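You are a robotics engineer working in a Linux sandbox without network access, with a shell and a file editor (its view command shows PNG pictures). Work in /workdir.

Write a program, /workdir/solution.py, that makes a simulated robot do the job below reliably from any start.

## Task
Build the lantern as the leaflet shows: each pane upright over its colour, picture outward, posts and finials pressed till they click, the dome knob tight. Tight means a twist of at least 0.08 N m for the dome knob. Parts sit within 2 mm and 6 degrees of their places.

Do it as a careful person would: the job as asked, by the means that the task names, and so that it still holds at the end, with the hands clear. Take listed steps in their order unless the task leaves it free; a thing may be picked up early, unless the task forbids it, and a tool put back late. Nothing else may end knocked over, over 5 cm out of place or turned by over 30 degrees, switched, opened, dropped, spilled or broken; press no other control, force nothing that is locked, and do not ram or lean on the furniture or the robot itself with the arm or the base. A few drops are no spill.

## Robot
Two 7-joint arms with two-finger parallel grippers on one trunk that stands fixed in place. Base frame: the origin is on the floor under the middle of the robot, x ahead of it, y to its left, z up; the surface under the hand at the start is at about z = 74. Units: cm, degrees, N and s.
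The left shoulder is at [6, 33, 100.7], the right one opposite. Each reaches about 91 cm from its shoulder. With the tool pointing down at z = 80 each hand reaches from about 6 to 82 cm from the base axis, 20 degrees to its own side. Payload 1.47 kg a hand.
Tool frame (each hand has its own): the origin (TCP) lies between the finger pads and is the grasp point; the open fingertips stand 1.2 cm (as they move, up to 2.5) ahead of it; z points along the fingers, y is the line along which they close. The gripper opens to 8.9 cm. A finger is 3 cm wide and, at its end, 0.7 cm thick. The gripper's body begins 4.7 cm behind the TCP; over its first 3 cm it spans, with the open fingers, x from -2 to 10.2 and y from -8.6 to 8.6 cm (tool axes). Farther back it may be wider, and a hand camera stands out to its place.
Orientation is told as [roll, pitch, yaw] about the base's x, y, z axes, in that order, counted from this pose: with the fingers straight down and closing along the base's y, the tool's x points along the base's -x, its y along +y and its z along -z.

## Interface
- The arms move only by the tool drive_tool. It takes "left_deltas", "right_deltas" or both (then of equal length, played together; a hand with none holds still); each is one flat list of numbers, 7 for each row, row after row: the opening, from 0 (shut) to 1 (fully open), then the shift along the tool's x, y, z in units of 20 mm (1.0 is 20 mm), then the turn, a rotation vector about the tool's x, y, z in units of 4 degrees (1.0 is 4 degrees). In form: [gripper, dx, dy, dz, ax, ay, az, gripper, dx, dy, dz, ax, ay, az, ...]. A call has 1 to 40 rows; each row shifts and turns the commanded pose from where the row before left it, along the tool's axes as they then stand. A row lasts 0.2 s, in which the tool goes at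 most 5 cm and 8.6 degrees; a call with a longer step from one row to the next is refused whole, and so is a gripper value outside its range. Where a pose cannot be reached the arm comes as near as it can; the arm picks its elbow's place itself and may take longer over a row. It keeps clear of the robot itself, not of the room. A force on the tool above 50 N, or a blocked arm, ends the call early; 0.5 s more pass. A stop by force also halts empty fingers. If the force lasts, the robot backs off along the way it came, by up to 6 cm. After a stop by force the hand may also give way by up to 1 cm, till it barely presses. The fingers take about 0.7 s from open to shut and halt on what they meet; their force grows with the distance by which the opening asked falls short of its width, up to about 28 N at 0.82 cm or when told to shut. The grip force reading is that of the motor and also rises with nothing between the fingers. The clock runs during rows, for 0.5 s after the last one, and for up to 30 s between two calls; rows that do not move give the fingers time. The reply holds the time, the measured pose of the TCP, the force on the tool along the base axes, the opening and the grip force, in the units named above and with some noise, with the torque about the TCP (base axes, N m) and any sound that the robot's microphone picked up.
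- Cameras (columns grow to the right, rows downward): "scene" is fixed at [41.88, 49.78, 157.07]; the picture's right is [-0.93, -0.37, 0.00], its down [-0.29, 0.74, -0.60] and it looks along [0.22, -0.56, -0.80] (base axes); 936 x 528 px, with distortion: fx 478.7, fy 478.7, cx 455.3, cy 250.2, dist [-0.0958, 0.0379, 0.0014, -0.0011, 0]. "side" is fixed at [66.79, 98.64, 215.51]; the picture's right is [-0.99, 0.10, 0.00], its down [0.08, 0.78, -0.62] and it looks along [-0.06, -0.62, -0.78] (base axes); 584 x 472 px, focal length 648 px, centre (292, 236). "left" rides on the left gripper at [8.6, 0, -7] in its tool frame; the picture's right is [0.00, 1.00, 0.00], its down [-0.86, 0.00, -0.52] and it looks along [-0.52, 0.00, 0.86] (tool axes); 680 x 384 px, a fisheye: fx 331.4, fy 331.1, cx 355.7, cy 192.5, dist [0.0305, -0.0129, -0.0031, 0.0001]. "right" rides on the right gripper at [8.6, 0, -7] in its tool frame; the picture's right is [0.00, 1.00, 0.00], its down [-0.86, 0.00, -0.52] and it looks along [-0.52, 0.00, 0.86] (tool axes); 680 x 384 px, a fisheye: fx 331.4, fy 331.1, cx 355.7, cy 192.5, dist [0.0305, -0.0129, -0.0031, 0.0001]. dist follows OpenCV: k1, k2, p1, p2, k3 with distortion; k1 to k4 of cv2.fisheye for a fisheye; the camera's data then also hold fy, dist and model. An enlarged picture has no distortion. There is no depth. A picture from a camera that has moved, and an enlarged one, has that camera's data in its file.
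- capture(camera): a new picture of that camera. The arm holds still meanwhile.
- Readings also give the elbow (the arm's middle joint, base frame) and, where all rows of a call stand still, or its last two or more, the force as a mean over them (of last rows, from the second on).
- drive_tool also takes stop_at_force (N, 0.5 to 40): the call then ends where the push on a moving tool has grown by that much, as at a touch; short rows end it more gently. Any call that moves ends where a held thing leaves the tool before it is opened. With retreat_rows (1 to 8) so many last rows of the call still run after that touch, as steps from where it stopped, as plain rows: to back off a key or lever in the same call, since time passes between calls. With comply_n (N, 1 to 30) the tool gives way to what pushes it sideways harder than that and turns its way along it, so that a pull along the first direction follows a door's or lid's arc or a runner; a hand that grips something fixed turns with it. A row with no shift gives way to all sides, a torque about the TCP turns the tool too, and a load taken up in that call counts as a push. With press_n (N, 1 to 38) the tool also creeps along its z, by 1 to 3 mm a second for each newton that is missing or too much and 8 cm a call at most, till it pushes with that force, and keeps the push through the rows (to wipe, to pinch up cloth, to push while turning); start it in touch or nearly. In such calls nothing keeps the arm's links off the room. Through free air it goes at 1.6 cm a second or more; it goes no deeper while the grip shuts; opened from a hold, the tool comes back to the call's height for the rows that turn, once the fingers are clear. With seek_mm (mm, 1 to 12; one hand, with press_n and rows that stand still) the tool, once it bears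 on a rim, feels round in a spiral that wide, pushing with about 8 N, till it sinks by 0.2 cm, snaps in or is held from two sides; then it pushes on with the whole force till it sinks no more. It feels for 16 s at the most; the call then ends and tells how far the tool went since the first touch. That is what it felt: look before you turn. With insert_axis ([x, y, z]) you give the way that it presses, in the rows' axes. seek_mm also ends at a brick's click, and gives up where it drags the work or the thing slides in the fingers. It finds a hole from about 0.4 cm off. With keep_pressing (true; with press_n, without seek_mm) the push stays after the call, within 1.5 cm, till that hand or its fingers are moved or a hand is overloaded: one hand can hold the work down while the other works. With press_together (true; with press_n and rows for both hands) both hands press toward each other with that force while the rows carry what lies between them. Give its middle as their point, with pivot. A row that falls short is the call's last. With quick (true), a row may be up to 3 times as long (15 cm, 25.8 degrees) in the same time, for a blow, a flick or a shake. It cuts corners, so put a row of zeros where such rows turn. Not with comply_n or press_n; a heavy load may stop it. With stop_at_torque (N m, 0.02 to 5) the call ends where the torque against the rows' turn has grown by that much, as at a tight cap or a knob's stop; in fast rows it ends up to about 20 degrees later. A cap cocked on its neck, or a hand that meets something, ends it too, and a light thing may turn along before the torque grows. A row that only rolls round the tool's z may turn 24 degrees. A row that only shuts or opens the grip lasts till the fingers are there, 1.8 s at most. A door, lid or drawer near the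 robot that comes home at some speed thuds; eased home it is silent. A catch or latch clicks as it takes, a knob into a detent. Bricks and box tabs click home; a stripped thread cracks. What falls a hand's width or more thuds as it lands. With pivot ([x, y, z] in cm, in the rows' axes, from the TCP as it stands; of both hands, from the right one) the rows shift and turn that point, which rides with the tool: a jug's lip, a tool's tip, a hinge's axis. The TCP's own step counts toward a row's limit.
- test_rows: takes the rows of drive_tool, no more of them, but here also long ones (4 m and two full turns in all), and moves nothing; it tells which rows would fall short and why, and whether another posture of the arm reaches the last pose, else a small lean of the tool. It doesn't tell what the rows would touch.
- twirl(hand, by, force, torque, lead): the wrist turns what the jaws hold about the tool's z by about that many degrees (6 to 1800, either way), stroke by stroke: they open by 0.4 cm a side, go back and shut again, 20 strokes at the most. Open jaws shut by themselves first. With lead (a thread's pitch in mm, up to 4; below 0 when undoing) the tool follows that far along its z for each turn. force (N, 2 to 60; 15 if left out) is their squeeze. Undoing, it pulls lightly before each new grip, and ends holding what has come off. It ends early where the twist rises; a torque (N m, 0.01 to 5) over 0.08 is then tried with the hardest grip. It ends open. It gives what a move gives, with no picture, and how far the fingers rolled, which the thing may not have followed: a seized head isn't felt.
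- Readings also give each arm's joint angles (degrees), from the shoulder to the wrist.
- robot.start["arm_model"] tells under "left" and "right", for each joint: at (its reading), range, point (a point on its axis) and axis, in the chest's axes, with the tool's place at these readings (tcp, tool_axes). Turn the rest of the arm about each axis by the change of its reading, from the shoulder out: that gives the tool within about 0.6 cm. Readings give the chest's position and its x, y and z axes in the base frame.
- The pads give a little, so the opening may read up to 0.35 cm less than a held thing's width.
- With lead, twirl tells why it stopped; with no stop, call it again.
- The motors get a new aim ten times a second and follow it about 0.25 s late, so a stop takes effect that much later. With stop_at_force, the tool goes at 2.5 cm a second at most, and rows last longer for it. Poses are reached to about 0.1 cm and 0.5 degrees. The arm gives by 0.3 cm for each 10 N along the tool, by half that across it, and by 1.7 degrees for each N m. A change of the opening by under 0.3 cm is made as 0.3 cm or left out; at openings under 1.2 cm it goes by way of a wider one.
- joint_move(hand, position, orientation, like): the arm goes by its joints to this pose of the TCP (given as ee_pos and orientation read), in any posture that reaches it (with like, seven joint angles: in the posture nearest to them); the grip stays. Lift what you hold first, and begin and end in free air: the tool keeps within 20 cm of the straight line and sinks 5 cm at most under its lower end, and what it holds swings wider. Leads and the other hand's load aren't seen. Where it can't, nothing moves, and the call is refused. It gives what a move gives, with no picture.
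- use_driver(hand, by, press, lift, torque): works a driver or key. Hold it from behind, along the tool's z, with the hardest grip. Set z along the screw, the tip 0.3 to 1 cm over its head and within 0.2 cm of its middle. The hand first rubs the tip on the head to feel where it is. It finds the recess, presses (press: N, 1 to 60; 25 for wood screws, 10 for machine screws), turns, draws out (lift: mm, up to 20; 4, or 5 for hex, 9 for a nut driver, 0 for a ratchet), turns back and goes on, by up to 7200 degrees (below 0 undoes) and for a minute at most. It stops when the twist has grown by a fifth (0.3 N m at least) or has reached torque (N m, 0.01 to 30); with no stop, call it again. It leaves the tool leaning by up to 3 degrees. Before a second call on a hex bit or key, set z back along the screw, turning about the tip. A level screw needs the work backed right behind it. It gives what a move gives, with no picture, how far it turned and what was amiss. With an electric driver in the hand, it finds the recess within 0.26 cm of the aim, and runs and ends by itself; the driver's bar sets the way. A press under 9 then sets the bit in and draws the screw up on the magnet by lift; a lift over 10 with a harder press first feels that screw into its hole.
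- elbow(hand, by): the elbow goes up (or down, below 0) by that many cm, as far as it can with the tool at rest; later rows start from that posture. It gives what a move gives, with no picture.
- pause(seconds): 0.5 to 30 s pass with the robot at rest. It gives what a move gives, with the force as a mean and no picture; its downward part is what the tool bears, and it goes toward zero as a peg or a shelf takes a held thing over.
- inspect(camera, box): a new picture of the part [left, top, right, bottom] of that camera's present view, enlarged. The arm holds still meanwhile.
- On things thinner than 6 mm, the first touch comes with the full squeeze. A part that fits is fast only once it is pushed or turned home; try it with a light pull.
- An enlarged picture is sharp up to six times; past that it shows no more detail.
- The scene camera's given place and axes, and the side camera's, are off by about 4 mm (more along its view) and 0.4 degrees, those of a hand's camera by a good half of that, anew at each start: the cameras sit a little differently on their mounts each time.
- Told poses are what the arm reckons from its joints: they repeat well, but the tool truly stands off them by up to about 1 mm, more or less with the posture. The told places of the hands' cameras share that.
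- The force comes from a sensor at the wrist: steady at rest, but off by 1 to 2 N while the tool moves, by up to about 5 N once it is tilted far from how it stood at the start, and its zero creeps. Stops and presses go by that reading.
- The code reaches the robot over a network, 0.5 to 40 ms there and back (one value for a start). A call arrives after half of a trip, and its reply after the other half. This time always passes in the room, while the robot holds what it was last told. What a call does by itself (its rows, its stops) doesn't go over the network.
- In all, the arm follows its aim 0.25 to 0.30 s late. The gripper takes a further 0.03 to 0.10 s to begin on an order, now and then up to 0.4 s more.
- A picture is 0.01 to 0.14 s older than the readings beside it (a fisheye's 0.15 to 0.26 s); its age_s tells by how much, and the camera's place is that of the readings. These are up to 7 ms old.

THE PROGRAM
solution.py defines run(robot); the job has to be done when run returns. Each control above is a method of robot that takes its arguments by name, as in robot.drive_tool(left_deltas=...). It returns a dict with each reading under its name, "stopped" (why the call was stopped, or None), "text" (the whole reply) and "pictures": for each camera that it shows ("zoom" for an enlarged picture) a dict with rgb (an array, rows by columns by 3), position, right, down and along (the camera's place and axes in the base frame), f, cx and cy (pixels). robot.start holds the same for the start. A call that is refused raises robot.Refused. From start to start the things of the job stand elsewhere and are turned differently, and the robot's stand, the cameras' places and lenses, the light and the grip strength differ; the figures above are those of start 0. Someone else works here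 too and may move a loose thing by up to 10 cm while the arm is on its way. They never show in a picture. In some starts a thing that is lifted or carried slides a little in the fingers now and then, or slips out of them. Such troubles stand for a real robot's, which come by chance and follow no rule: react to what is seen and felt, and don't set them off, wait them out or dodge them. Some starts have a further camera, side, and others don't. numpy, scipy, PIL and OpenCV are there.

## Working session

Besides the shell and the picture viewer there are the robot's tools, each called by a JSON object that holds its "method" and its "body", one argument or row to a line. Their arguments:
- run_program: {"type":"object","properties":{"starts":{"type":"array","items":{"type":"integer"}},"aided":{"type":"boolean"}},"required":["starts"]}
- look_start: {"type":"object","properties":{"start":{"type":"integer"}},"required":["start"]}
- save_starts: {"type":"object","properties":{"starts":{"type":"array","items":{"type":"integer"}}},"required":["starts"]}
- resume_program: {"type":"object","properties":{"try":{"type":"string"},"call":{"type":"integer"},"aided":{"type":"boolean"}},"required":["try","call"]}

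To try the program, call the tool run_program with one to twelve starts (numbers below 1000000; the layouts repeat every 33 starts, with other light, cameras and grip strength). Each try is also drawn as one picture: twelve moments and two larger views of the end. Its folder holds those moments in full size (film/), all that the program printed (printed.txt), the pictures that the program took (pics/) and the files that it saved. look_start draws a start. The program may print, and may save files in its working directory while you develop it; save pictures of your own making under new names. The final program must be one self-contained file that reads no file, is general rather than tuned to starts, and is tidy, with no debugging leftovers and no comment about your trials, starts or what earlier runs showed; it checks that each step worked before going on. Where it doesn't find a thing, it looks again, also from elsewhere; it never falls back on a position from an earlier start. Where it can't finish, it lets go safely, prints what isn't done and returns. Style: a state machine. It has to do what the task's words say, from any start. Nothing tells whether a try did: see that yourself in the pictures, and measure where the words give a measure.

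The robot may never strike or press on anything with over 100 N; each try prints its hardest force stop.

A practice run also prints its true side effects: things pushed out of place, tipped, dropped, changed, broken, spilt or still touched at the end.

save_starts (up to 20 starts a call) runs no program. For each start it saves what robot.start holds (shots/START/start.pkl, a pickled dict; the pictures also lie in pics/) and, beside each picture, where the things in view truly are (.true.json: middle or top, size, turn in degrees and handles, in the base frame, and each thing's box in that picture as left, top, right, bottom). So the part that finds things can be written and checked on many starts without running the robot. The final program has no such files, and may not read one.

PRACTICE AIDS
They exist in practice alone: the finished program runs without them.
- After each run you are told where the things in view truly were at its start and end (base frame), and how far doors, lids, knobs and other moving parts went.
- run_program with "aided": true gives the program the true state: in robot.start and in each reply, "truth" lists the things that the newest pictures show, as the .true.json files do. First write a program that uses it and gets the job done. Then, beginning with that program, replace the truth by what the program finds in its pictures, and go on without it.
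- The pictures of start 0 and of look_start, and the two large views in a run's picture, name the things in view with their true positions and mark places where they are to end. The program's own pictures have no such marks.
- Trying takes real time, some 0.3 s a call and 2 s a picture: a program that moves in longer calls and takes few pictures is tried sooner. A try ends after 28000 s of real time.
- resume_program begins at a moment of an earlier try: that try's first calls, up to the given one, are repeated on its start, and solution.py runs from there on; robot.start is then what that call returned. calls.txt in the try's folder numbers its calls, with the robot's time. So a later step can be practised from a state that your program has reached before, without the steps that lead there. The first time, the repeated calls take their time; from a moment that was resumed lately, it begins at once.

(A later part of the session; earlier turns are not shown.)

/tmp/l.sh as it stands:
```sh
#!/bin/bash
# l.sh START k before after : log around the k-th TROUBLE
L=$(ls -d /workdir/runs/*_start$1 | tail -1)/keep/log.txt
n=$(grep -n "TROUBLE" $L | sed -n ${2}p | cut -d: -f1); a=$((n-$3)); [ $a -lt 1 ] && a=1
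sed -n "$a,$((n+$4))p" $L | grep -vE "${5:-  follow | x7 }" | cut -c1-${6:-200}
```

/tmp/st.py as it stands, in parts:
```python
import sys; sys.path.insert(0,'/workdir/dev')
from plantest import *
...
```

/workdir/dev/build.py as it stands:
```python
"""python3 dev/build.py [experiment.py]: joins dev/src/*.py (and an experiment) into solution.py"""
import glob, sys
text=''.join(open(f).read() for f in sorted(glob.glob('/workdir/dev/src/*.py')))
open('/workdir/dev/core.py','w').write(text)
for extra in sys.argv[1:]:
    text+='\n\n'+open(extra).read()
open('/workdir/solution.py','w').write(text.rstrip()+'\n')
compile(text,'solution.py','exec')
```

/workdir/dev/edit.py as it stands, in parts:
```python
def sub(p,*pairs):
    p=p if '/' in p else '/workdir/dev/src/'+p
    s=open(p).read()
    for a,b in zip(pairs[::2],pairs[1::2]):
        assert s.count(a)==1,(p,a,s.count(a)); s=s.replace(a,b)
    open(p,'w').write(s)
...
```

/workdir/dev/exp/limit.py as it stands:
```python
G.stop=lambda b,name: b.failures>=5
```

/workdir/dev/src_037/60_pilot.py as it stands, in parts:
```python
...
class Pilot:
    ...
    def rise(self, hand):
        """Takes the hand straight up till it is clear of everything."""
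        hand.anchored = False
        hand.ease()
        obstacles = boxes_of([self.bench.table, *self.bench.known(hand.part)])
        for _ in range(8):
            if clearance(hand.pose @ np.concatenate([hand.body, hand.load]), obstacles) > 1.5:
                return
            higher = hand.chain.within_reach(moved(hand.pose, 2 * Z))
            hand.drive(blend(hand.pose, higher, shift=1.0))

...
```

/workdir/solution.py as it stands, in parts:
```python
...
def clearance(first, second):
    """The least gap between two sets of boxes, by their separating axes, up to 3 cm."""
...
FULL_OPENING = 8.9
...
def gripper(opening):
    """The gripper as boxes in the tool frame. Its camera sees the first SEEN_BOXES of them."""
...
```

```bash
cd /workdir; cat > /tmp/e4.py <<'EOF'
import sys; sys.path.insert(0,'/workdir/dev')
from edit import *
sub('60_pilot.py','''"""Takes the hand straight up till it is clear of everything."""''','''"""Takes the hand straight up till it is clear of everything, and has room to open."""''',
'''        for _ in range(8):
            if clearance(hand.pose @ np.concatenate([hand.body, hand.load]), obstacles) > 1.5:
''','''        body = np.concatenate([hand.body, hand.load if hand.part else gripper(FULL_OPENING)])
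        for _ in range(8):
            if clearance(hand.pose @ body, obstacles) > 1.5:
''')
EOF
python3 /tmp/e4.py; python3 dev/build.py; awk 'length>100' solution.py; python3 /tmp/st.py 0 8 21 | cut -c1-170; /tmp/l.sh 643 1 14 3 "zzz" 170; /tmp/l.sh 646 1 32 1 " fit | view " 150
```

```text
0 [59.  1.] 0 right from -90 cam -0 [ 10.  34.  -6. 107.  89.  80. -50.] slack 19 | worker slack 5.7 clear 1.3 3.0 gap 0.36 rise 6 swings 4 0s
0 [59.  1.] 8 right from -102 cam -12 [ 14.  29.  -7. 116. 101.  71. -53.] slack 23 | worker slack 5.1 clear 1.2 3.0 gap 0.36 rise 6 swings 4 0s
0 [59.  1.] -25 right from -95 cam -5 [ 16.  28. -10. 118.  96.  77. -54.] slack 24 | worker slack 6.4 clear 1.2 3.0 gap 0.36 rise 6 swings 4 0s
8 [49. -4.] 0 left from 90 cam -0 [  2.  21.   9. 128.  92.  71. -58.] slack 28 | worker slack 14.7 clear 1.3 3.0 gap 0.36 rise 6 swings 0 0s
8 [49. -4.] 8 left from 98 cam 8 [  4.  17.  10. 134. 102.  67. -62.] slack 31 | worker slack 14.2 clear 1.3 3.0 gap 0.36 rise 6 swings 0 0s
8 [49. -4.] -25 left from 85 cam -5 [  1.  25.  11. 122.  85.  73. -56.] slack 25 | worker slack 15.4 clear 1.2 3.0 gap 0.36 rise 6 swings 0 0s
21 [59. -9.] 0 left from 90 cam -0 [  4.  37.  13. 103.  88.  65. -49.] slack 18 | worker slack 9.1 clear 1.3 3.0 gap 0.36 rise 6 swings 0 0s
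21 [59. -9.] 8 left from 98 cam 8 [  7.  33.  12. 110.  99.  61. -53.] slack 21 | worker slack 8.5 clear 1.3 3.0 gap 0.36 rise 6 swings 0 0s
21 [59. -9.] -25 left from 85 cam -5 [  2.  42.  16.  97.  81.  68. -45.] slack 15 | worker slack 9.9 clear 1.2 3.0 gap 0.36 rise 6 swings 0 0s
 120  251.5    view 23 left f=853
 123  261.6    follow left 40 rows top 89 [38.9  5.4 89.3] [   5.   -3.   34.  132.    2.   50. -141.]
 123  261.6    fly left True 7s [38.9  5.4 89.3] lean 0 cam 180 [   5.   -3.   34.  132.    2.   50. -141.] slack 27.2
 124  261.6    view 24 left f=869
 124  261.6    found finial [42.77  5.48 75.65] tilt 89 heading 10 0.2s
 125  261.6    plan standing_up finial True 3s
 125  261.6 PICK [356s] finial left SET_DOWN [ 42.4 -13.8  75. ] cost 0.9 lean 90 w 1.8
 126  270.4    follow left 33 rows top 90 [43.5  5.6 83.4] [-82. -22. 116. 128.  27.  45.  27.]
 127  270.4    view 25 left f=610
 127  270.4    fit finial x1 support 0.95 [ 0.03  0.08 -0.  ] [ 0.5 -2.4  0.3]
 127  270.4    fit finial x1 support 0.95 [0.04 0.09 0.  ] [ 0.6 -3.   0.2]
 133  281.2    grip 0.00 -> 1.75 [0.  0.2 1.2]
 134  282.7 SET_DOWN [377s]
 134  282.7    fly left False 0s [ 41.7 -13.1  81.8] lean 69 cam -45 [-86. -27. 124. 130.  34.  36.  23.] slack 28.8
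 134  282.7 !! TROUBLE the left hand finds no way
 134  282.7 RECOVER [377s]
 138  287.5    follow right 5 rows top 114 [ 33.6 -28.6 113.7] [-14. -49.   0. 134.  27.  86. 107.]
 138  287.5    fly right True 4s [ 33.6 -28.6 113.7] lean 28 cam -121 [-14. -49.   0. 134.  27.  86. 107.] slack 28.7
 282  469.6    grip 0.00 -> 1.59 [-0.1 -0.2  0.1]
 283  471.4 JOIN [668s]
 285  476.2    follow right 17 rows top 91 [59.2  5.7 89.7] [ 18.  45.  29.  68. -22.  72.  47.]
 285  476.2    fly right True 7s [59.2  5.7 89.7] lean 1 cam -0 [ 18.  45.  29.  68. -22.  72.  47.] slack 5.0
 297  488.1    feel 0.75 left 0.30 z 86.01 force [-1.4 -1.2  4.8] aside [0.03 0.04] calls 6
 310  504.1    feel 0.75 left 0.28 z 86.07 force [-1.2 -0.7  5.4] aside [-0.02  0.  ] calls 6
 311  505.2    short right [0.02 0.03 0.38] [ 16.  48.  31.  71. -23.  68.  48.] [-0.5  0.1  0.4] t: 505.2 left_ee_pos: [43.93, 32.07, 113.32] left_or
 319  514.8    feel 0.75 left 0.30 z 86.06 force [ 0.6 -0.1  4.6] aside [0.05 0.  ] calls 6
 333  532.0    feel 0.75 left 0.30 z 86.04 force [-0.6  0.8  4.9] aside [0.02 0.12] calls 6
 347  549.2    feel 0.75 left 0.33 z 86.09 force [-1.1 -1.3  4.8] aside [ 0.02 -0.01] calls 6
 348  550.4    short right [0.09 0.08 0.3 ] [ 17.  47.  30.  71. -23.  68.  47.] [ 0.2 -0.2  1.6] t: 550.4 left_ee_pos: [43.93, 32.07, 113.32] left_or
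 360  565.2    feel 0.75 left 0.40 z 86.19 force [-0.8 -0.9  5.1] aside [0.04 0.04] calls 5
 374  582.6    feel 0.75 left 0.36 z 86.04 force [-0.5 -1.   5.2] aside [ 0.02 -0.01] calls 6
 385  595.7    feel 0.75 left 0.30 z 86.02 force [-0.4  1.1  4.5] aside [0.02 0.11] calls 6
 395  607.6    feel 0.75 left 0.44 z 86.19 force [-1.2 -1.3  4.8] aside [0.03 0.02] calls 5
 398  611.1 !! TROUBLE the post does not go in
 398  611.1 RECOVER [906s]
```

```bash
cd /workdir; /tmp/l.sh 640 2 8 0 "zzz" 150; echo; /tmp/l.sh 640 3 14 0 "follow" 150; echo; /tmp/l.sh 640 4 16 0 "follow" 150; echo;  /tmp/l.sh 640 5 14 0 "follow" 150; echo; /tmp/l.sh 638 1 8 0 "follow" 150; /tmp/l.sh 641 2 8 0 "follow" 150; /tmp/l.sh 643 2 8 0 "follow" 150
```

```text
 730 1149.8    view 99 right f=842
 730 1149.8    found finial [ 48.35 -26.85  75.72] tilt 0 heading 60 0.2s
 731 1149.8    plan joining finial True 1s
 731 1149.8 PICK [1705s] finial right JOIN [68.8  0.6 87.4] cost 1.2 lean 10 w 1.75
 733 1160.3    follow right 40 rows top 95 [ 48.4 -28.2  83.7] [-77.  20.  80. 136. -15.  41. 103.]
 734 1160.3    view 100 right f=610
 734 1160.3    fit finial x1 support 0.05 [-0.17  0.08  0.  ] [-0. -0.  0.]
 734 1160.3    fit finial x1 support 0.05 [-0.19  0.09  0.  ] [-0.  -0.  -0.1]
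 734 1160.3 !! TROUBLE the finial is not where it was

1079 1711.2    fly right True 6s [ 50.4 -10.3  89.2] lean 0 cam -90 [-82. -47.  94. 114.  51.  71.  82.] slack 20.6
1080 1711.2    view 142 right f=868
1080 1711.2    found finial [50.4  -6.46 75.75] tilt 90 heading 176 0.1s
1081 1711.2    plan standing_up finial True 1s
1081 1711.2 PICK [2484s] finial right SET_DOWN [50.5 -1.8 75.1] cost 0.9 lean 90 w 1.8
1083 1717.0    view 143 right f=616
1083 1717.0    fit finial x1 support 0.95 [-0.02 -0.01  0.  ] [0.  0.7 0.1]
1083 1717.0    fit finial x1 support 0.95 [-0.03 -0.01  0.01] [0.  1.1 0.1]
1089 1727.4    grip 0.00 -> 1.72 [-0.1 -0.  -0.1]
1090 1729.0 SET_DOWN [2499s]
1092 1735.3    HEARD thud
1092 1735.3    stopped drive_tool stopped in row 28 (right hand): the held thing left the tool; the commanded pose is now the measured one
1092 1735.3 !! TROUBLE the finial slipped out of the fingers

1133 1812.8    fly left True 7s [ 52.9 -11.7  89.3] lean 0 cam -150 [ 23.  43.  31.  73. -22.  70. -95.] slack 6.1
1134 1812.8    view 151 left f=857
1137 1822.2    fly left True 5s [56.2 -2.8 94.5] lean 0 cam 90 [ 42.  30.  -9.  79.   5.  70. 122.] slack 7.7
1138 1822.2    view 152 left f=1070
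1138 1822.2      guess finial n1 0.91 [56.3 -9.7 75.7] t90
1138 1822.2    found finial [56.28 -9.72 75.68] tilt 90 heading 162 0.1s
1138 1822.2    plan offering finial False 13s
1139 1822.2    plan moving finial True 24s
1139 1822.2 PICK [2625s] finial left SET_DOWN [50.7 -7.4 75.7] cost 11.3 lean 64 w 2.854871130596428
1141 1849.9    view 153 left f=651
1141 1849.9    fit finial x1 support 0.92 [0.01 0.06 0.  ] [ 0.  -0.1 -0.4]
1141 1849.9    fit finial x1 support 0.92 [0.01 0.06 0.  ] [ 0.1 -0.2 -0.5]
1144 1856.7    grip 0.00 -> 0.00 [-0.2 -0.1  0.3]
1145 1858.5    grip 4.25 -> 4.24 [-0.1  0.1 -0.1]
1146 1860.8 !! TROUBLE the fingers did not close well on the finial

1234 2072.8    fly left True 7s [56.9  8.8 89.1] lean 0 cam 90 [ 26.  22.  -1. 101.   0.  57. 115.] slack 14.4
1235 2072.8    view 166 left f=864
1235 2072.8      guess finial n1 0.06 [57.2  5.  75.6] t84
1235 2072.8      guess finial n13 0.91 [57.  -4.8 76.4] t101
1235 2072.8    found finial [56.95 -4.79 76.36] tilt 101 heading 140 0.4s
1235 2072.8    plan offering finial False 15s
1236 2072.8    plan moving finial True 23s
1236 2072.8 PICK [2930s] finial left SET_DOWN [60.4 10.1 75.7] cost 8.5 lean 69 w 2.854871130596428
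1238 2103.0    view 167 left f=646
1238 2103.0    fit finial x1 support 0.15 [-0.29 -0.42 -0.  ] [-0.1  0.   2. ]
1238 2103.0    fit finial x1 support 0.79 [-0.22 -0.64 -0.07] [-5.2 -8.8 15.3]
1244 2115.4    grip 0.00 -> 0.00 [-1.3 -0.7  2.2]
1245 2116.9    grip 3.55 -> 3.60 [ 0.2 -0.2  1.1]
1246 2119.2 !! TROUBLE the fingers did not close well on the finial

 906 1402.6    view 124 right f=846
 906 1402.6    found finial [ 55.36 -19.33  75.76] tilt 0 heading 15 0.2s
 907 1402.6    plan joining finial True 1s
 907 1402.6 PICK [2054s] finial right JOIN [54.  -8.7 87.4] cost 0.0 lean 0 w 1.75
 909 1409.0    view 125 right f=603
 909 1409.0    fit finial x1 support 0.01 [0.03 0.01 0.  ] [-0.  0.  0.]
 909 1409.0    fit finial x1 support 0.03 [ 0.34 -0.23 -0.  ] [-0.  -0.  -0.1]
 909 1409.0 !! TROUBLE the finial is not where it was
 755 1155.4    fly left True 2s [ 33.9  41.9 113.3] lean 26 cam 123 [-18. -38. -14. 126.  17.  89.  94.] slack 24.7
 756 1155.4    plan standing_up finial True 15s
 756 1155.4 PICK [1657s] finial right SET_DOWN [52.5 -4.3 75. ] cost 0.9 lean 90 w 1.8
 759 1165.3    view 92 right f=620
 759 1165.3    fit finial x1 support 0.04 [-0.06 -0.15  0.  ] [ 0.   0.  -1.4]
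 759 1165.3    fit finial x1 support 0.05 [-0.06 -0.25  0.  ] [ 0.1 -0.  -3.4]
 759 1165.3 !! TROUBLE the finial is not where it was
 908 1483.7    view 114 right f=880
 908 1483.7    found finial [42.67 -3.48 75.64] tilt 90 heading -179 0.1s
 909 1483.7    plan standing_up finial True 1s
 909 1483.7 PICK [2089s] finial right SET_DOWN [ 52.5 -11.8  75. ] cost 0.9 lean 90 w 1.8
 912 1494.9    view 115 right f=635
 912 1494.9    fit finial x1 support 0.04 [-0.06  0.26 -0.  ] [ 0.  -0.   0.1]
 912 1494.9    fit finial x1 support 0.07 [0.33 0.35 0.  ] [0.  0.1 0.4]
 912 1494.9 !! TROUBLE the finial is not where it was
```

```bash
cd /workdir; python3 dev/build.py; wc -l solution.py; awk 'length>100' solution.py | head; python3 -c "import ast,sys; ast.parse(open('solution.py').read()); print('ok')"; ls runs | tail -5
```

```text
2662 solution.py
ok
037_start645
037_start646
037_start648
037_start649
037_start650
```

```bash
cd /workdir; cat dev/src/70_builder.py
```

```text
# ---------------------------------------------------------------------------------------------
# The state machine
# ---------------------------------------------------------------------------------------------

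PATIENCE = 14  # failures in a row after which the job is given up
FUMBLES = 3  # failures with a part in the hand after which it is set down
DETOURS = 8  # how often a part may be set down or held out before that counts as a failure
TOUCH = 4.0  # N with which a part is felt into its place
BEARING = 3.0  # N with which the fingertips bear down while they push a part along
PRESS = 45.0  # N up to which a post or a finial is pressed till it clicks
WEIGHT = 8.0  # N with which the lantern is held down while the knob is turned
TWIST = 0.12  # N m to which the knob is tightened
SEARCH = [(0, 0), (-0.14, 0), (0.14, 0), (0, 0.14), (0, -0.14), (-0.26, 0), (0.26, 0), (0, 0.26),
          (0, -0.26)]


class State(Enum):
    SURVEY = auto()
    CHOOSE = auto()
    PICK = auto()
    SET_DOWN = auto()
    OFFER = auto()
    PUSH = auto()
    JOIN = auto()
    VERIFY = auto()
    PRESS = auto()
    STEADY = auto()
    SCREW = auto()
    CHECK = auto()
    RECOVER = auto()
    FINISH = auto()
    DONE = auto()


class Builder:
    """Each state is a method of the same name that returns the next state or raises Trouble."""

    def __init__(self, robot):
        self.link = Link(robot)
        self.bench = Bench()
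        self.pilot = Pilot(self.link, self.bench)
        self.planner = Planner(self.pilot, self.bench)
        self.job = None
        self.calibrated = False
        self.failures = self.fumbles = self.presses = 0
        self.detours = collections.Counter()
        self.silent = []

    def run(self):
        state = State.SURVEY
        while state is not State.DONE:
            self.planner.doubt = 0.5 * self.failures
            self.pilot.berth = BERTH + 4 * min(self.failures, 2)
            try:
                state = getattr(self, state.name.lower())()
            except Trouble as trouble:
                print(f"{state.name.lower()}: {trouble}")
                self.failures += 1
                self.fumbles = self.fumbles + 1 if self.pilot.holder else 0
                state = State.RECOVER if self.failures < PATIENCE else State.FINISH

    def survey(self):
        """Looks over the whole table, after a failure from other places, and finds every thing."""
        bench, pilot = self.bench, self.pilot
        shift = self.planner.dice.uniform(-1, 1, 3) * (3, 6, 2) * min(self.failures, 1)
        views = {hand: pilot.overview(hand, shift) for hand in pilot.hands}
        if not all(views.values()):
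            raise Trouble("a hand cannot get to where it sees the table")
        if not self.calibrated:
            self.calibrate(views)
        missing = bench.survey(sum(views.values(), []))
        if missing and self.failures < 2:
            raise Trouble(f"the {missing[0].shape.name} is not to be seen")
        return State.CHOOSE

    def calibrate(self, views):
        """Finds each camera's colour cast, and how it sits on its mount, by views of the base."""
        bench, base = self.bench, self.bench.base
        for hand in views:
            hand.gain = white_balance(views[hand])
        bench.find_bearings(Chart(sum(views.values(), [])))
        for hand in reversed(views):
            self.pilot.park(self.pilot.other(hand))
            hand.opening, hand.mount = 0.0, np.eye(4)
            pictures = views[hand] + self.pilot.circle_round(hand, base)
            if refine([base], pictures, NO_BOXES, base.pose, (0.3, 0.3, 0.08, 0.3, 0.3, 1.5),
                      (0.2, 0.2, 0.3, 0.4, 0.4, 0.4)) < GOOD_FIT:
                raise Trouble("the base is not where it was")
        bench.set_height(base.pose[2, 3])
        self.calibrated = True

    def choose(self):
        """Takes up the next step of the leaflet and plans it."""
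        bench, planner, holder = self.bench, self.planner, self.pilot.holder
        for hand in self.pilot.hands:
            if hand.wound_up:
                self.pilot.park(hand)
        if bench.unfastened is bench.knob:
            return State.STEADY if self.failures < 3 else State.SCREW
        if bench.unfastened:
            return State.PRESS
        if not bench.step:
            return State.CHECK
        parts = [holder.part] if holder else self.candidates()
        for part in parts:
            unsure = part.shape.profile or part.fallen or self.failures
            if unsure and not holder and not bench.is_racked(part):
                bench.find_again(part, list(itertools.islice(self.pilot.close_views(part, 5.0), 2)))
                if self.adopt(part):
                    return State.CHOOSE
            self.job = planner.next_job(part, self.fumbles >= FUMBLES)
            if self.job:
                ready = self.job.hand.part or self.job.aim is Aim.PUSH
                return State[self.job.aim.name] if ready else State.PICK
            self.detours[part] += part not in bench.step
        for part in parts if self.failures > 1 else ():
            self.job = part in bench.step and planner.pushing(part, anywhere=True)
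            if self.job:
                return State.PUSH
        raise Trouble(f"the {bench.step[0].shape.name} is not to be seen or not to be gripped")

    def candidates(self):
        """The parts to take next: any that is in the lantern's way, then those of the step, then
        those that are close to one of these. Before the posts, small parts that the lantern would
        hem in are taken to a better place."""
        bench, planner = self.bench, self.planner
        loose = [part for part in bench.known(*bench.members) if part.shape.looks]
        movable = [part for part in loose if self.detours[part] < 2
                   and (part.shape.profile or part.fallen or self.failures > 3)]
        early = [part for part in loose if clearance(part.boxes, bench.finished.boxes) < 0.3]
        if bench.step == bench.posts:
            early += [part for part in movable
                      if part.shape.profile and planner.hemmed_in(part, part)]
        wanted = sorted({*early, *loose} & {*early, *bench.step}, key=lambda part: (
            part not in early, part.lies, norm(flat(part.middle))
            + 20 * planner.doubt * planner.dice.random()))
        gaps = {part: clearance(part.boxes, grown(boxes_of(wanted), planner.doubt))
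                for part in movable if part not in wanted}
        return wanted + sorted((part for part in gaps if gaps[part] < 2.9), key=gaps.get)

    def adopt(self, part):
        """Counts a part as built in if it has come to rest in a seat."""
        bench, how = self.bench, HANDLING[part.shape.name]
        for seat in itertools.chain(*bench.free_seats(part)) if part in bench.step else ():
            pose = bench.seat_pose(seat)
            if is_at(part, moved(pose, Z * how.rest * (not part.fast)), 0.3, 4):
                part.seat, part.pose = seat, pose
                return True
        return False

    def pick(self):
        """Looks at the part from just before it, grips it, and lifts it free or takes it over."""
        bench, pilot, giver = self.bench, self.pilot, self.pilot.holder
        hand, part, grasp = self.job.hand, self.job.part, self.job.grasp
        hand.opening = grasp.opening
        pilot.follow(hand, self.job.way)
        if giver:
            bench.fit_held(giver, pilot.both_views(giver, part.corners))
        elif not bench.is_hidden(part, hand.pose):
            enough = GOOD_FIT if part.shape is PANE else FAIR_FIT
            if not bench.fit_loose(part, [zoom(hand, part.corners, 1.5)], enough):
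                raise Trouble(f"the {part.shape.name} is not where it was")
        lift = self.planner.lift(part)
        self.approach(hand, part.pose @ inv(grasp.hold))
        if grasp.flush:
            hand.feel_down(0.6, 1.5)
            hand.ease()
        hand.grip(0.0)
        least = min(grasp.least, grasp.width)
        if not max(least - 0.4, least / 2) < hand.width < grasp.width + 0.3:
            hand.let_go(grasp.opening, APPROACH)
            raise Trouble(f"the fingers did not close well on the {part.shape.name}")
        hand.part, hand.hold, hand.held_width = part, inv(hand.pose) @ part.pose, hand.width
        part.fast = not HANDLING[part.shape.name].fastened
        if giver:
            giver.let_go(giver.width + 1.6, APPROACH + 4)
        elif hand.shift(Z * lift, step=0.6):
            raise Trouble(f"the {part.shape.name} does not come free")
        return State[self.job.aim.name]

    @staticmethod
    def approach(hand, tool):
        """Brings the open fingers around a part."""
        hand.settle(backed(tool, APPROACH - 0.5), 0.06)
        hand.tare()
        hand.drive(blend(hand.pose, tool, shift=0.5), stop_at_force=8)
        if norm(hand.pose[:3, 3] - tool[:3, 3]) > 0.3:
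            hand.let_go(hand.opening, APPROACH)
            raise Trouble("the fingers met something on their way")
        hand.ease()

    def carry(self):
        """Takes the part over its goal."""
        low, high = self.job.heights
        self.pilot.travel(self.job.hand, self.over_goal(high), leeway(self.over_goal(low)))

    def over_goal(self, height):
        """The tool's pose with the part that it holds so high over its goal."""
        job = self.job
        goal = job.goal if job.seat is None else self.bench.seat_pose(job.seat)
        return moved(goal, Z * height) @ inv(job.hand.hold)

    def release(self):
        hand = self.job.hand
        hand.ease()
        hand.let_go(max(self.job.grasp.opening, hand.width + 1.0), APPROACH)
        self.fumbles = 0

    def count_detour(self):
        part = self.job.part
        self.detours[part] += 1
        if self.detours[part] > DETOURS:
            raise Trouble(f"the {part.shape.name} does not get to where it can be built in")

    def set_down(self):
        """Sets the part down by touch. One that is set on its foot tips upright."""
        hand, part, goal = self.job.hand, self.job.part, self.job.goal
        self.carry()
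        if part.shape is PANE and not part.lies:
            self.bench.fit_held(hand, self.pilot.both_views(hand, part.corners))
            self.feel_in(1.6, 0.8)
        else:
            hand.tare()
            hand.feel_down(self.job.heights[1] - 0.8, TOUCH + 2, step=1.0)
            hand.ease()
            hand.tare()
        hand.feel_down(hand.pose[2, 3] - self.over_goal(-0.4)[2, 3], 1.5)
        if hand.pose[2, 3] - self.over_goal(0.0)[2, 3] > 1.5:
            raise Trouble(f"something is in the way of the {part.shape.name}")
        self.release()
        tips_upright = part.shape.profile and not part.lies
        part.pose = levelled(goal, self.bench.mat_top) if tips_upright else goal
        self.count_detour()
        return State.CHOOSE

    def offer(self):
        """Holds the part out for the other hand, and looks how it sits and which way round."""
        hand, part = self.job.hand, self.job.part
        self.carry()
        self.bench.fit_held(hand, self.pilot.both_views(hand, part.corners))
        self.count_detour()
        return State.CHOOSE

    def push(self):
        """Sets the shut fingertips down behind the part and pushes it along. For a pane they have
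        to stay on the ground."""
        hand, part = self.job.hand, self.job.part
        hand.opening = 0.0
        self.pilot.follow(hand, self.job.way)
        tool, way = part.pose @ inv(self.job.grasp.hold), (self.job.goal - part.pose)[:3, 3]
        hand.drive(blend(hand.pose, moved(tool, Z * 0.6), shift=0.5), stop_at_force=8)
        hand.tare()
        hand.feel_down(2.0, 2.0, step=0.2)
        start, bearing = hand.pose, {"press_n": BEARING, "insert_axis": (-tool[2, :3]).tolist()}
        if part.shape is not PANE:
            hand.ease()
            hand.shift(Z * 0.2)
            bearing = {}
        hand.shift(way + 0.5 * unit(way), step=0.4, stop_at_force=12, **bearing)
        part.pose = moved(part.pose, unit(way) * max(0.0, gap(start, hand.pose) - 0.5))
        hand.ease()
        hand.shift(Z * 0.2 - 0.3 * unit(way))
        hand.let_go(0.0, APPROACH)
        self.count_detour()
        return State.CHOOSE

    def join(self):
        """Lines the part up over its seat, feels it in and lets it go. One that clicks is home."""
        hand, part = self.job.hand, self.job.part
        how = HANDLING[part.shape.name]
        self.carry()
        clicks = self.link.clicks
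        try:
            self.line_up(how.enter + 1.2)
            self.feel_in(how.enter, how.proof)
            if how.proof > 1.0:
                hand.feel_down(how.proof - 0.6, TOUCH + 2, step=1.5)
            if hand.feel_down(hand.pose[2, 3] - self.over_goal(how.rest - 0.8)[2, 3], TOUCH) < 0.04:
                raise Trouble(f"the {part.shape.name} does not meet its seat")
        except Trouble:
            if self.link.clicks == clicks or not how.fastened:
                raise
        part.fast = part.fast or (self.link.clicks > clicks and part is not self.bench.knob)
        self.release()
        return State.VERIFY

    def line_up(self, height):
        """Brings the part to this height over its seat, by the cameras of both hands."""
        bench, hand, part = self.bench, self.job.hand, self.job.part
        clicks = self.link.clicks
        for look in range(4):
            bench.fit_held(hand, bench.align(*self.pilot.both_views(hand, bench.scene(part))))
            tool = self.over_goal(height)
            shift, turn = gap(tool, hand.pose), norm(spin_of(tool[:3, :3].T @ hand.pose[:3, :3]))
            if shift > 4 or turn > 15 or self.link.clicks > clicks:
                raise Trouble(f"the {part.shape.name} has slid in the fingers")
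            if look and shift < 0.5 and turn < 3:
                return
            hand.settle(moved(tool, Z * max(0.0, hand.pose[2, 3] - tool[2, 3])), 0.3)
            hand.settle(tool, 0.1)

    def feel_in(self, enter, proof):
        """Lowers the part from over the height at which it enters to that at which it surely is
        in, both counted from its goal. If it is stopped, it tries a little aside."""
        hand, start = self.job.hand, self.over_goal(enter + 0.3)
        across = start[:3, 1]
        for along, aside in SEARCH:
            hand.settle(moved(start, along * np.cross(across, Z) + aside * across))
            hand.tare()
            if hand.feel_down(enter + 0.3 - proof, TOUCH) < 0.1:
                return
            hand.ease()
            hand.shift(Z * 0.4)
        raise Trouble(f"the {hand.part.shape.name} does not go in")

    def verify(self):
        """Looks, from several sides if need be, whether the part has stayed in its seat."""
        bench, part, seat = self.bench, self.job.part, self.job.seat
        rest = HANDLING[part.shape.name].rest * (not part.fast)
        views = itertools.chain([zoom(self.job.hand, bench.scene(part))],
                                itertools.islice(self.pilot.close_views(part, 8.0), 3))
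        if not any(bench.sits(part, seat, rest, view) for view in views):
            raise Trouble(f"the {part.shape.name} is not in its place")
        part.seat, part.pose = seat, bench.seat_pose(seat)
        self.failures = 0
        return State.CHOOSE

    def reach(self, part, grasps, hands):
        """Takes one of these hands to just before a part of the lantern. Gives it and its grasp."""
        pilot = self.pilot
        for hand, grasp in self.planner.grips(part, list(grasps), hands, 0.25):
            pilot.park(pilot.other(hand))
            hand.opening, tool = grasp.opening, part.pose @ inv(grasp.hold)
            if pilot.fly(hand, backed(tool, APPROACH), leeway(tool)):
                return hand, grasp
        raise Trouble(f"no hand gets to the {part.shape.name}")

    def sight(self, hand, part, grasp):
        """Looks at the lantern, and gives the tool's pose on a part that is not yet home."""
        if not self.bench.fit_lantern([zoom(hand, self.bench.scene(part))]):
            raise Trouble("the lantern is not where it was")
        return moved(part.pose, Z * HANDLING[part.shape.name].rest) @ inv(grasp.hold)

    def press(self):
        """Presses a post or a finial till it clicks, or has borne the full force three times."""
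        part, clicks = self.bench.unfastened, self.link.clicks
        hand, grasp = self.reach(part, pressing_grasps(part.shape), self.pilot.hands)
        hand.settle(moved(self.sight(hand, part, grasp), Z * 0.5), 0.08)
        hand.tare()
        hand.feel_down(2.0, PRESS)
        self.presses += hand.force[2] > 0.8 * PRESS
        hand.ease()
        if self.link.clicks == clicks and self.presses >= 3:
            self.silent.append(part)
        part.fast = self.link.clicks > clicks or part in self.silent
        hand.back_off(APPROACH - 2)
        return self.conclude(part, "did not click")

    def steady(self):
        """Holds the lantern down with the farther hand, so that it cannot turn with the knob."""
        roof = self.bench.roof
        hand = max(self.pilot.hands, key=lambda hand: norm(hand.chain.shoulder - roof.middle))
        tool = roof.pose @ inv(self.reach(roof, steadying_grasps(roof, hand), [hand])[1].hold)
        self.approach(hand, tool)
        if hand.feel_down(1.6, TOUCH / 2) < 0.1:
            raise Trouble("the roof is not where it was")
        hand.drive([], rest=6, press_n=WEIGHT, insert_axis=(-tool[2, :3]).tolist(),
                   keep_pressing=True)
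        hand.anchored = True
        return State.SCREW

    def screw(self):
        """Turns the knob on till the twist rises to the one asked for."""
        pilot, knob = self.pilot, self.bench.knob
        free = [hand for hand in pilot.hands if not hand.anchored]
        hand, grasp = self.reach(knob, top_grasps(KNOB, [0]), free)
        self.approach(hand, self.sight(hand, knob, grasp))
        replies = (self.link.call("twirl", hand=hand.name, by=1080, force=15, torque=TWIST, lead=1)
                   for _ in range(5))
        knob.fast = any("rose to the torque" in str(reply["stopped"]) for reply in replies)
        hand.back_off(APPROACH - 2)
        pilot.park(hand)
        pilot.rise(pilot.other(hand))
        return self.conclude(knob, "is not tight")

    def conclude(self, part, fault):
        """Goes on if the part is fast. If it is not, it has to be found in its seat again."""
        if not part.fast:
            part.seat = None
            raise Trouble(f"the {part.shape.name} {fault}")
        self.failures = self.presses = 0
        return State.CHOOSE

    def check(self):
        """Looks over the finished lantern once more."""
        bench = self.bench
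        doubtful = [bench.roof, *bench.finials, bench.knob]
        for view in itertools.islice(self.pilot.close_views(bench.roof, 3.0), 4):
            doubtful = [part for part in doubtful if not bench.sits(part, part.seat, 0.0, view)]
            if not doubtful:
                return State.FINISH
        if bench.roof not in doubtful:
            for part in doubtful:
                part.seat = None
        raise Trouble(f"the {doubtful[0].shape.name} is not in its place")

    def recover(self):
        """Takes the hands clear of everything. With a part in hand, it only looks for the lantern
        again; else it goes on to look over the whole table."""
        pilot = self.pilot
        for hand in pilot.hands:
            hand.parked = False
            hand.drive([])
            pilot.rise(hand)
        for hand in pilot.hands:
            pilot.park(hand)
        if not pilot.holder:
            return State.SURVEY
        self.bench.find_lantern(Chart([snap(hand) for hand in pilot.hands]))
        return State.CHOOSE

    def finish(self):
        """Lowers a part that is still held, lets go, parks the hands and tells what is not done."""
        bench, pilot = self.bench, self.pilot
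        for hand in pilot.hands:
            with contextlib.suppress(Trouble):
                if hand.part:
                    hand.tare()
                    height = heights(hand.part.boxes)[0] - bench.mat_top
                    hand.feel_down(height + 1, TOUCH + 2, step=1.0)
                    hand.let_go(hand.width + 1.6, APPROACH)
        for hand in pilot.hands:
            with contextlib.suppress(Trouble):
                pilot.rise(hand)
                pilot.park(hand)
        undone = [f"{part.shape.name} not {'built in' if part.seat is None else 'fastened'}"
                  for part in itertools.chain(*bench.steps)
                  if part.seat is None or not part.fast or part in self.silent]
        print("Not done: " + ", ".join(undone) if undone else "The lantern is built.")
        return State.DONE


def run(robot):
    Builder(robot).run()
```

```bash
cd /workdir; rm -rf dev/src_038; cp -r dev/src dev/src_038; python3 dev/build.py dev/exp/trace.py dev/exp/limit.py; wc -l solution.py; df -h /workdir | tail -1; du -sh runs
```

```text
2754 solution.py
/dev/vda        252G  8.6G   73G  11% /
6.6G	runs
```

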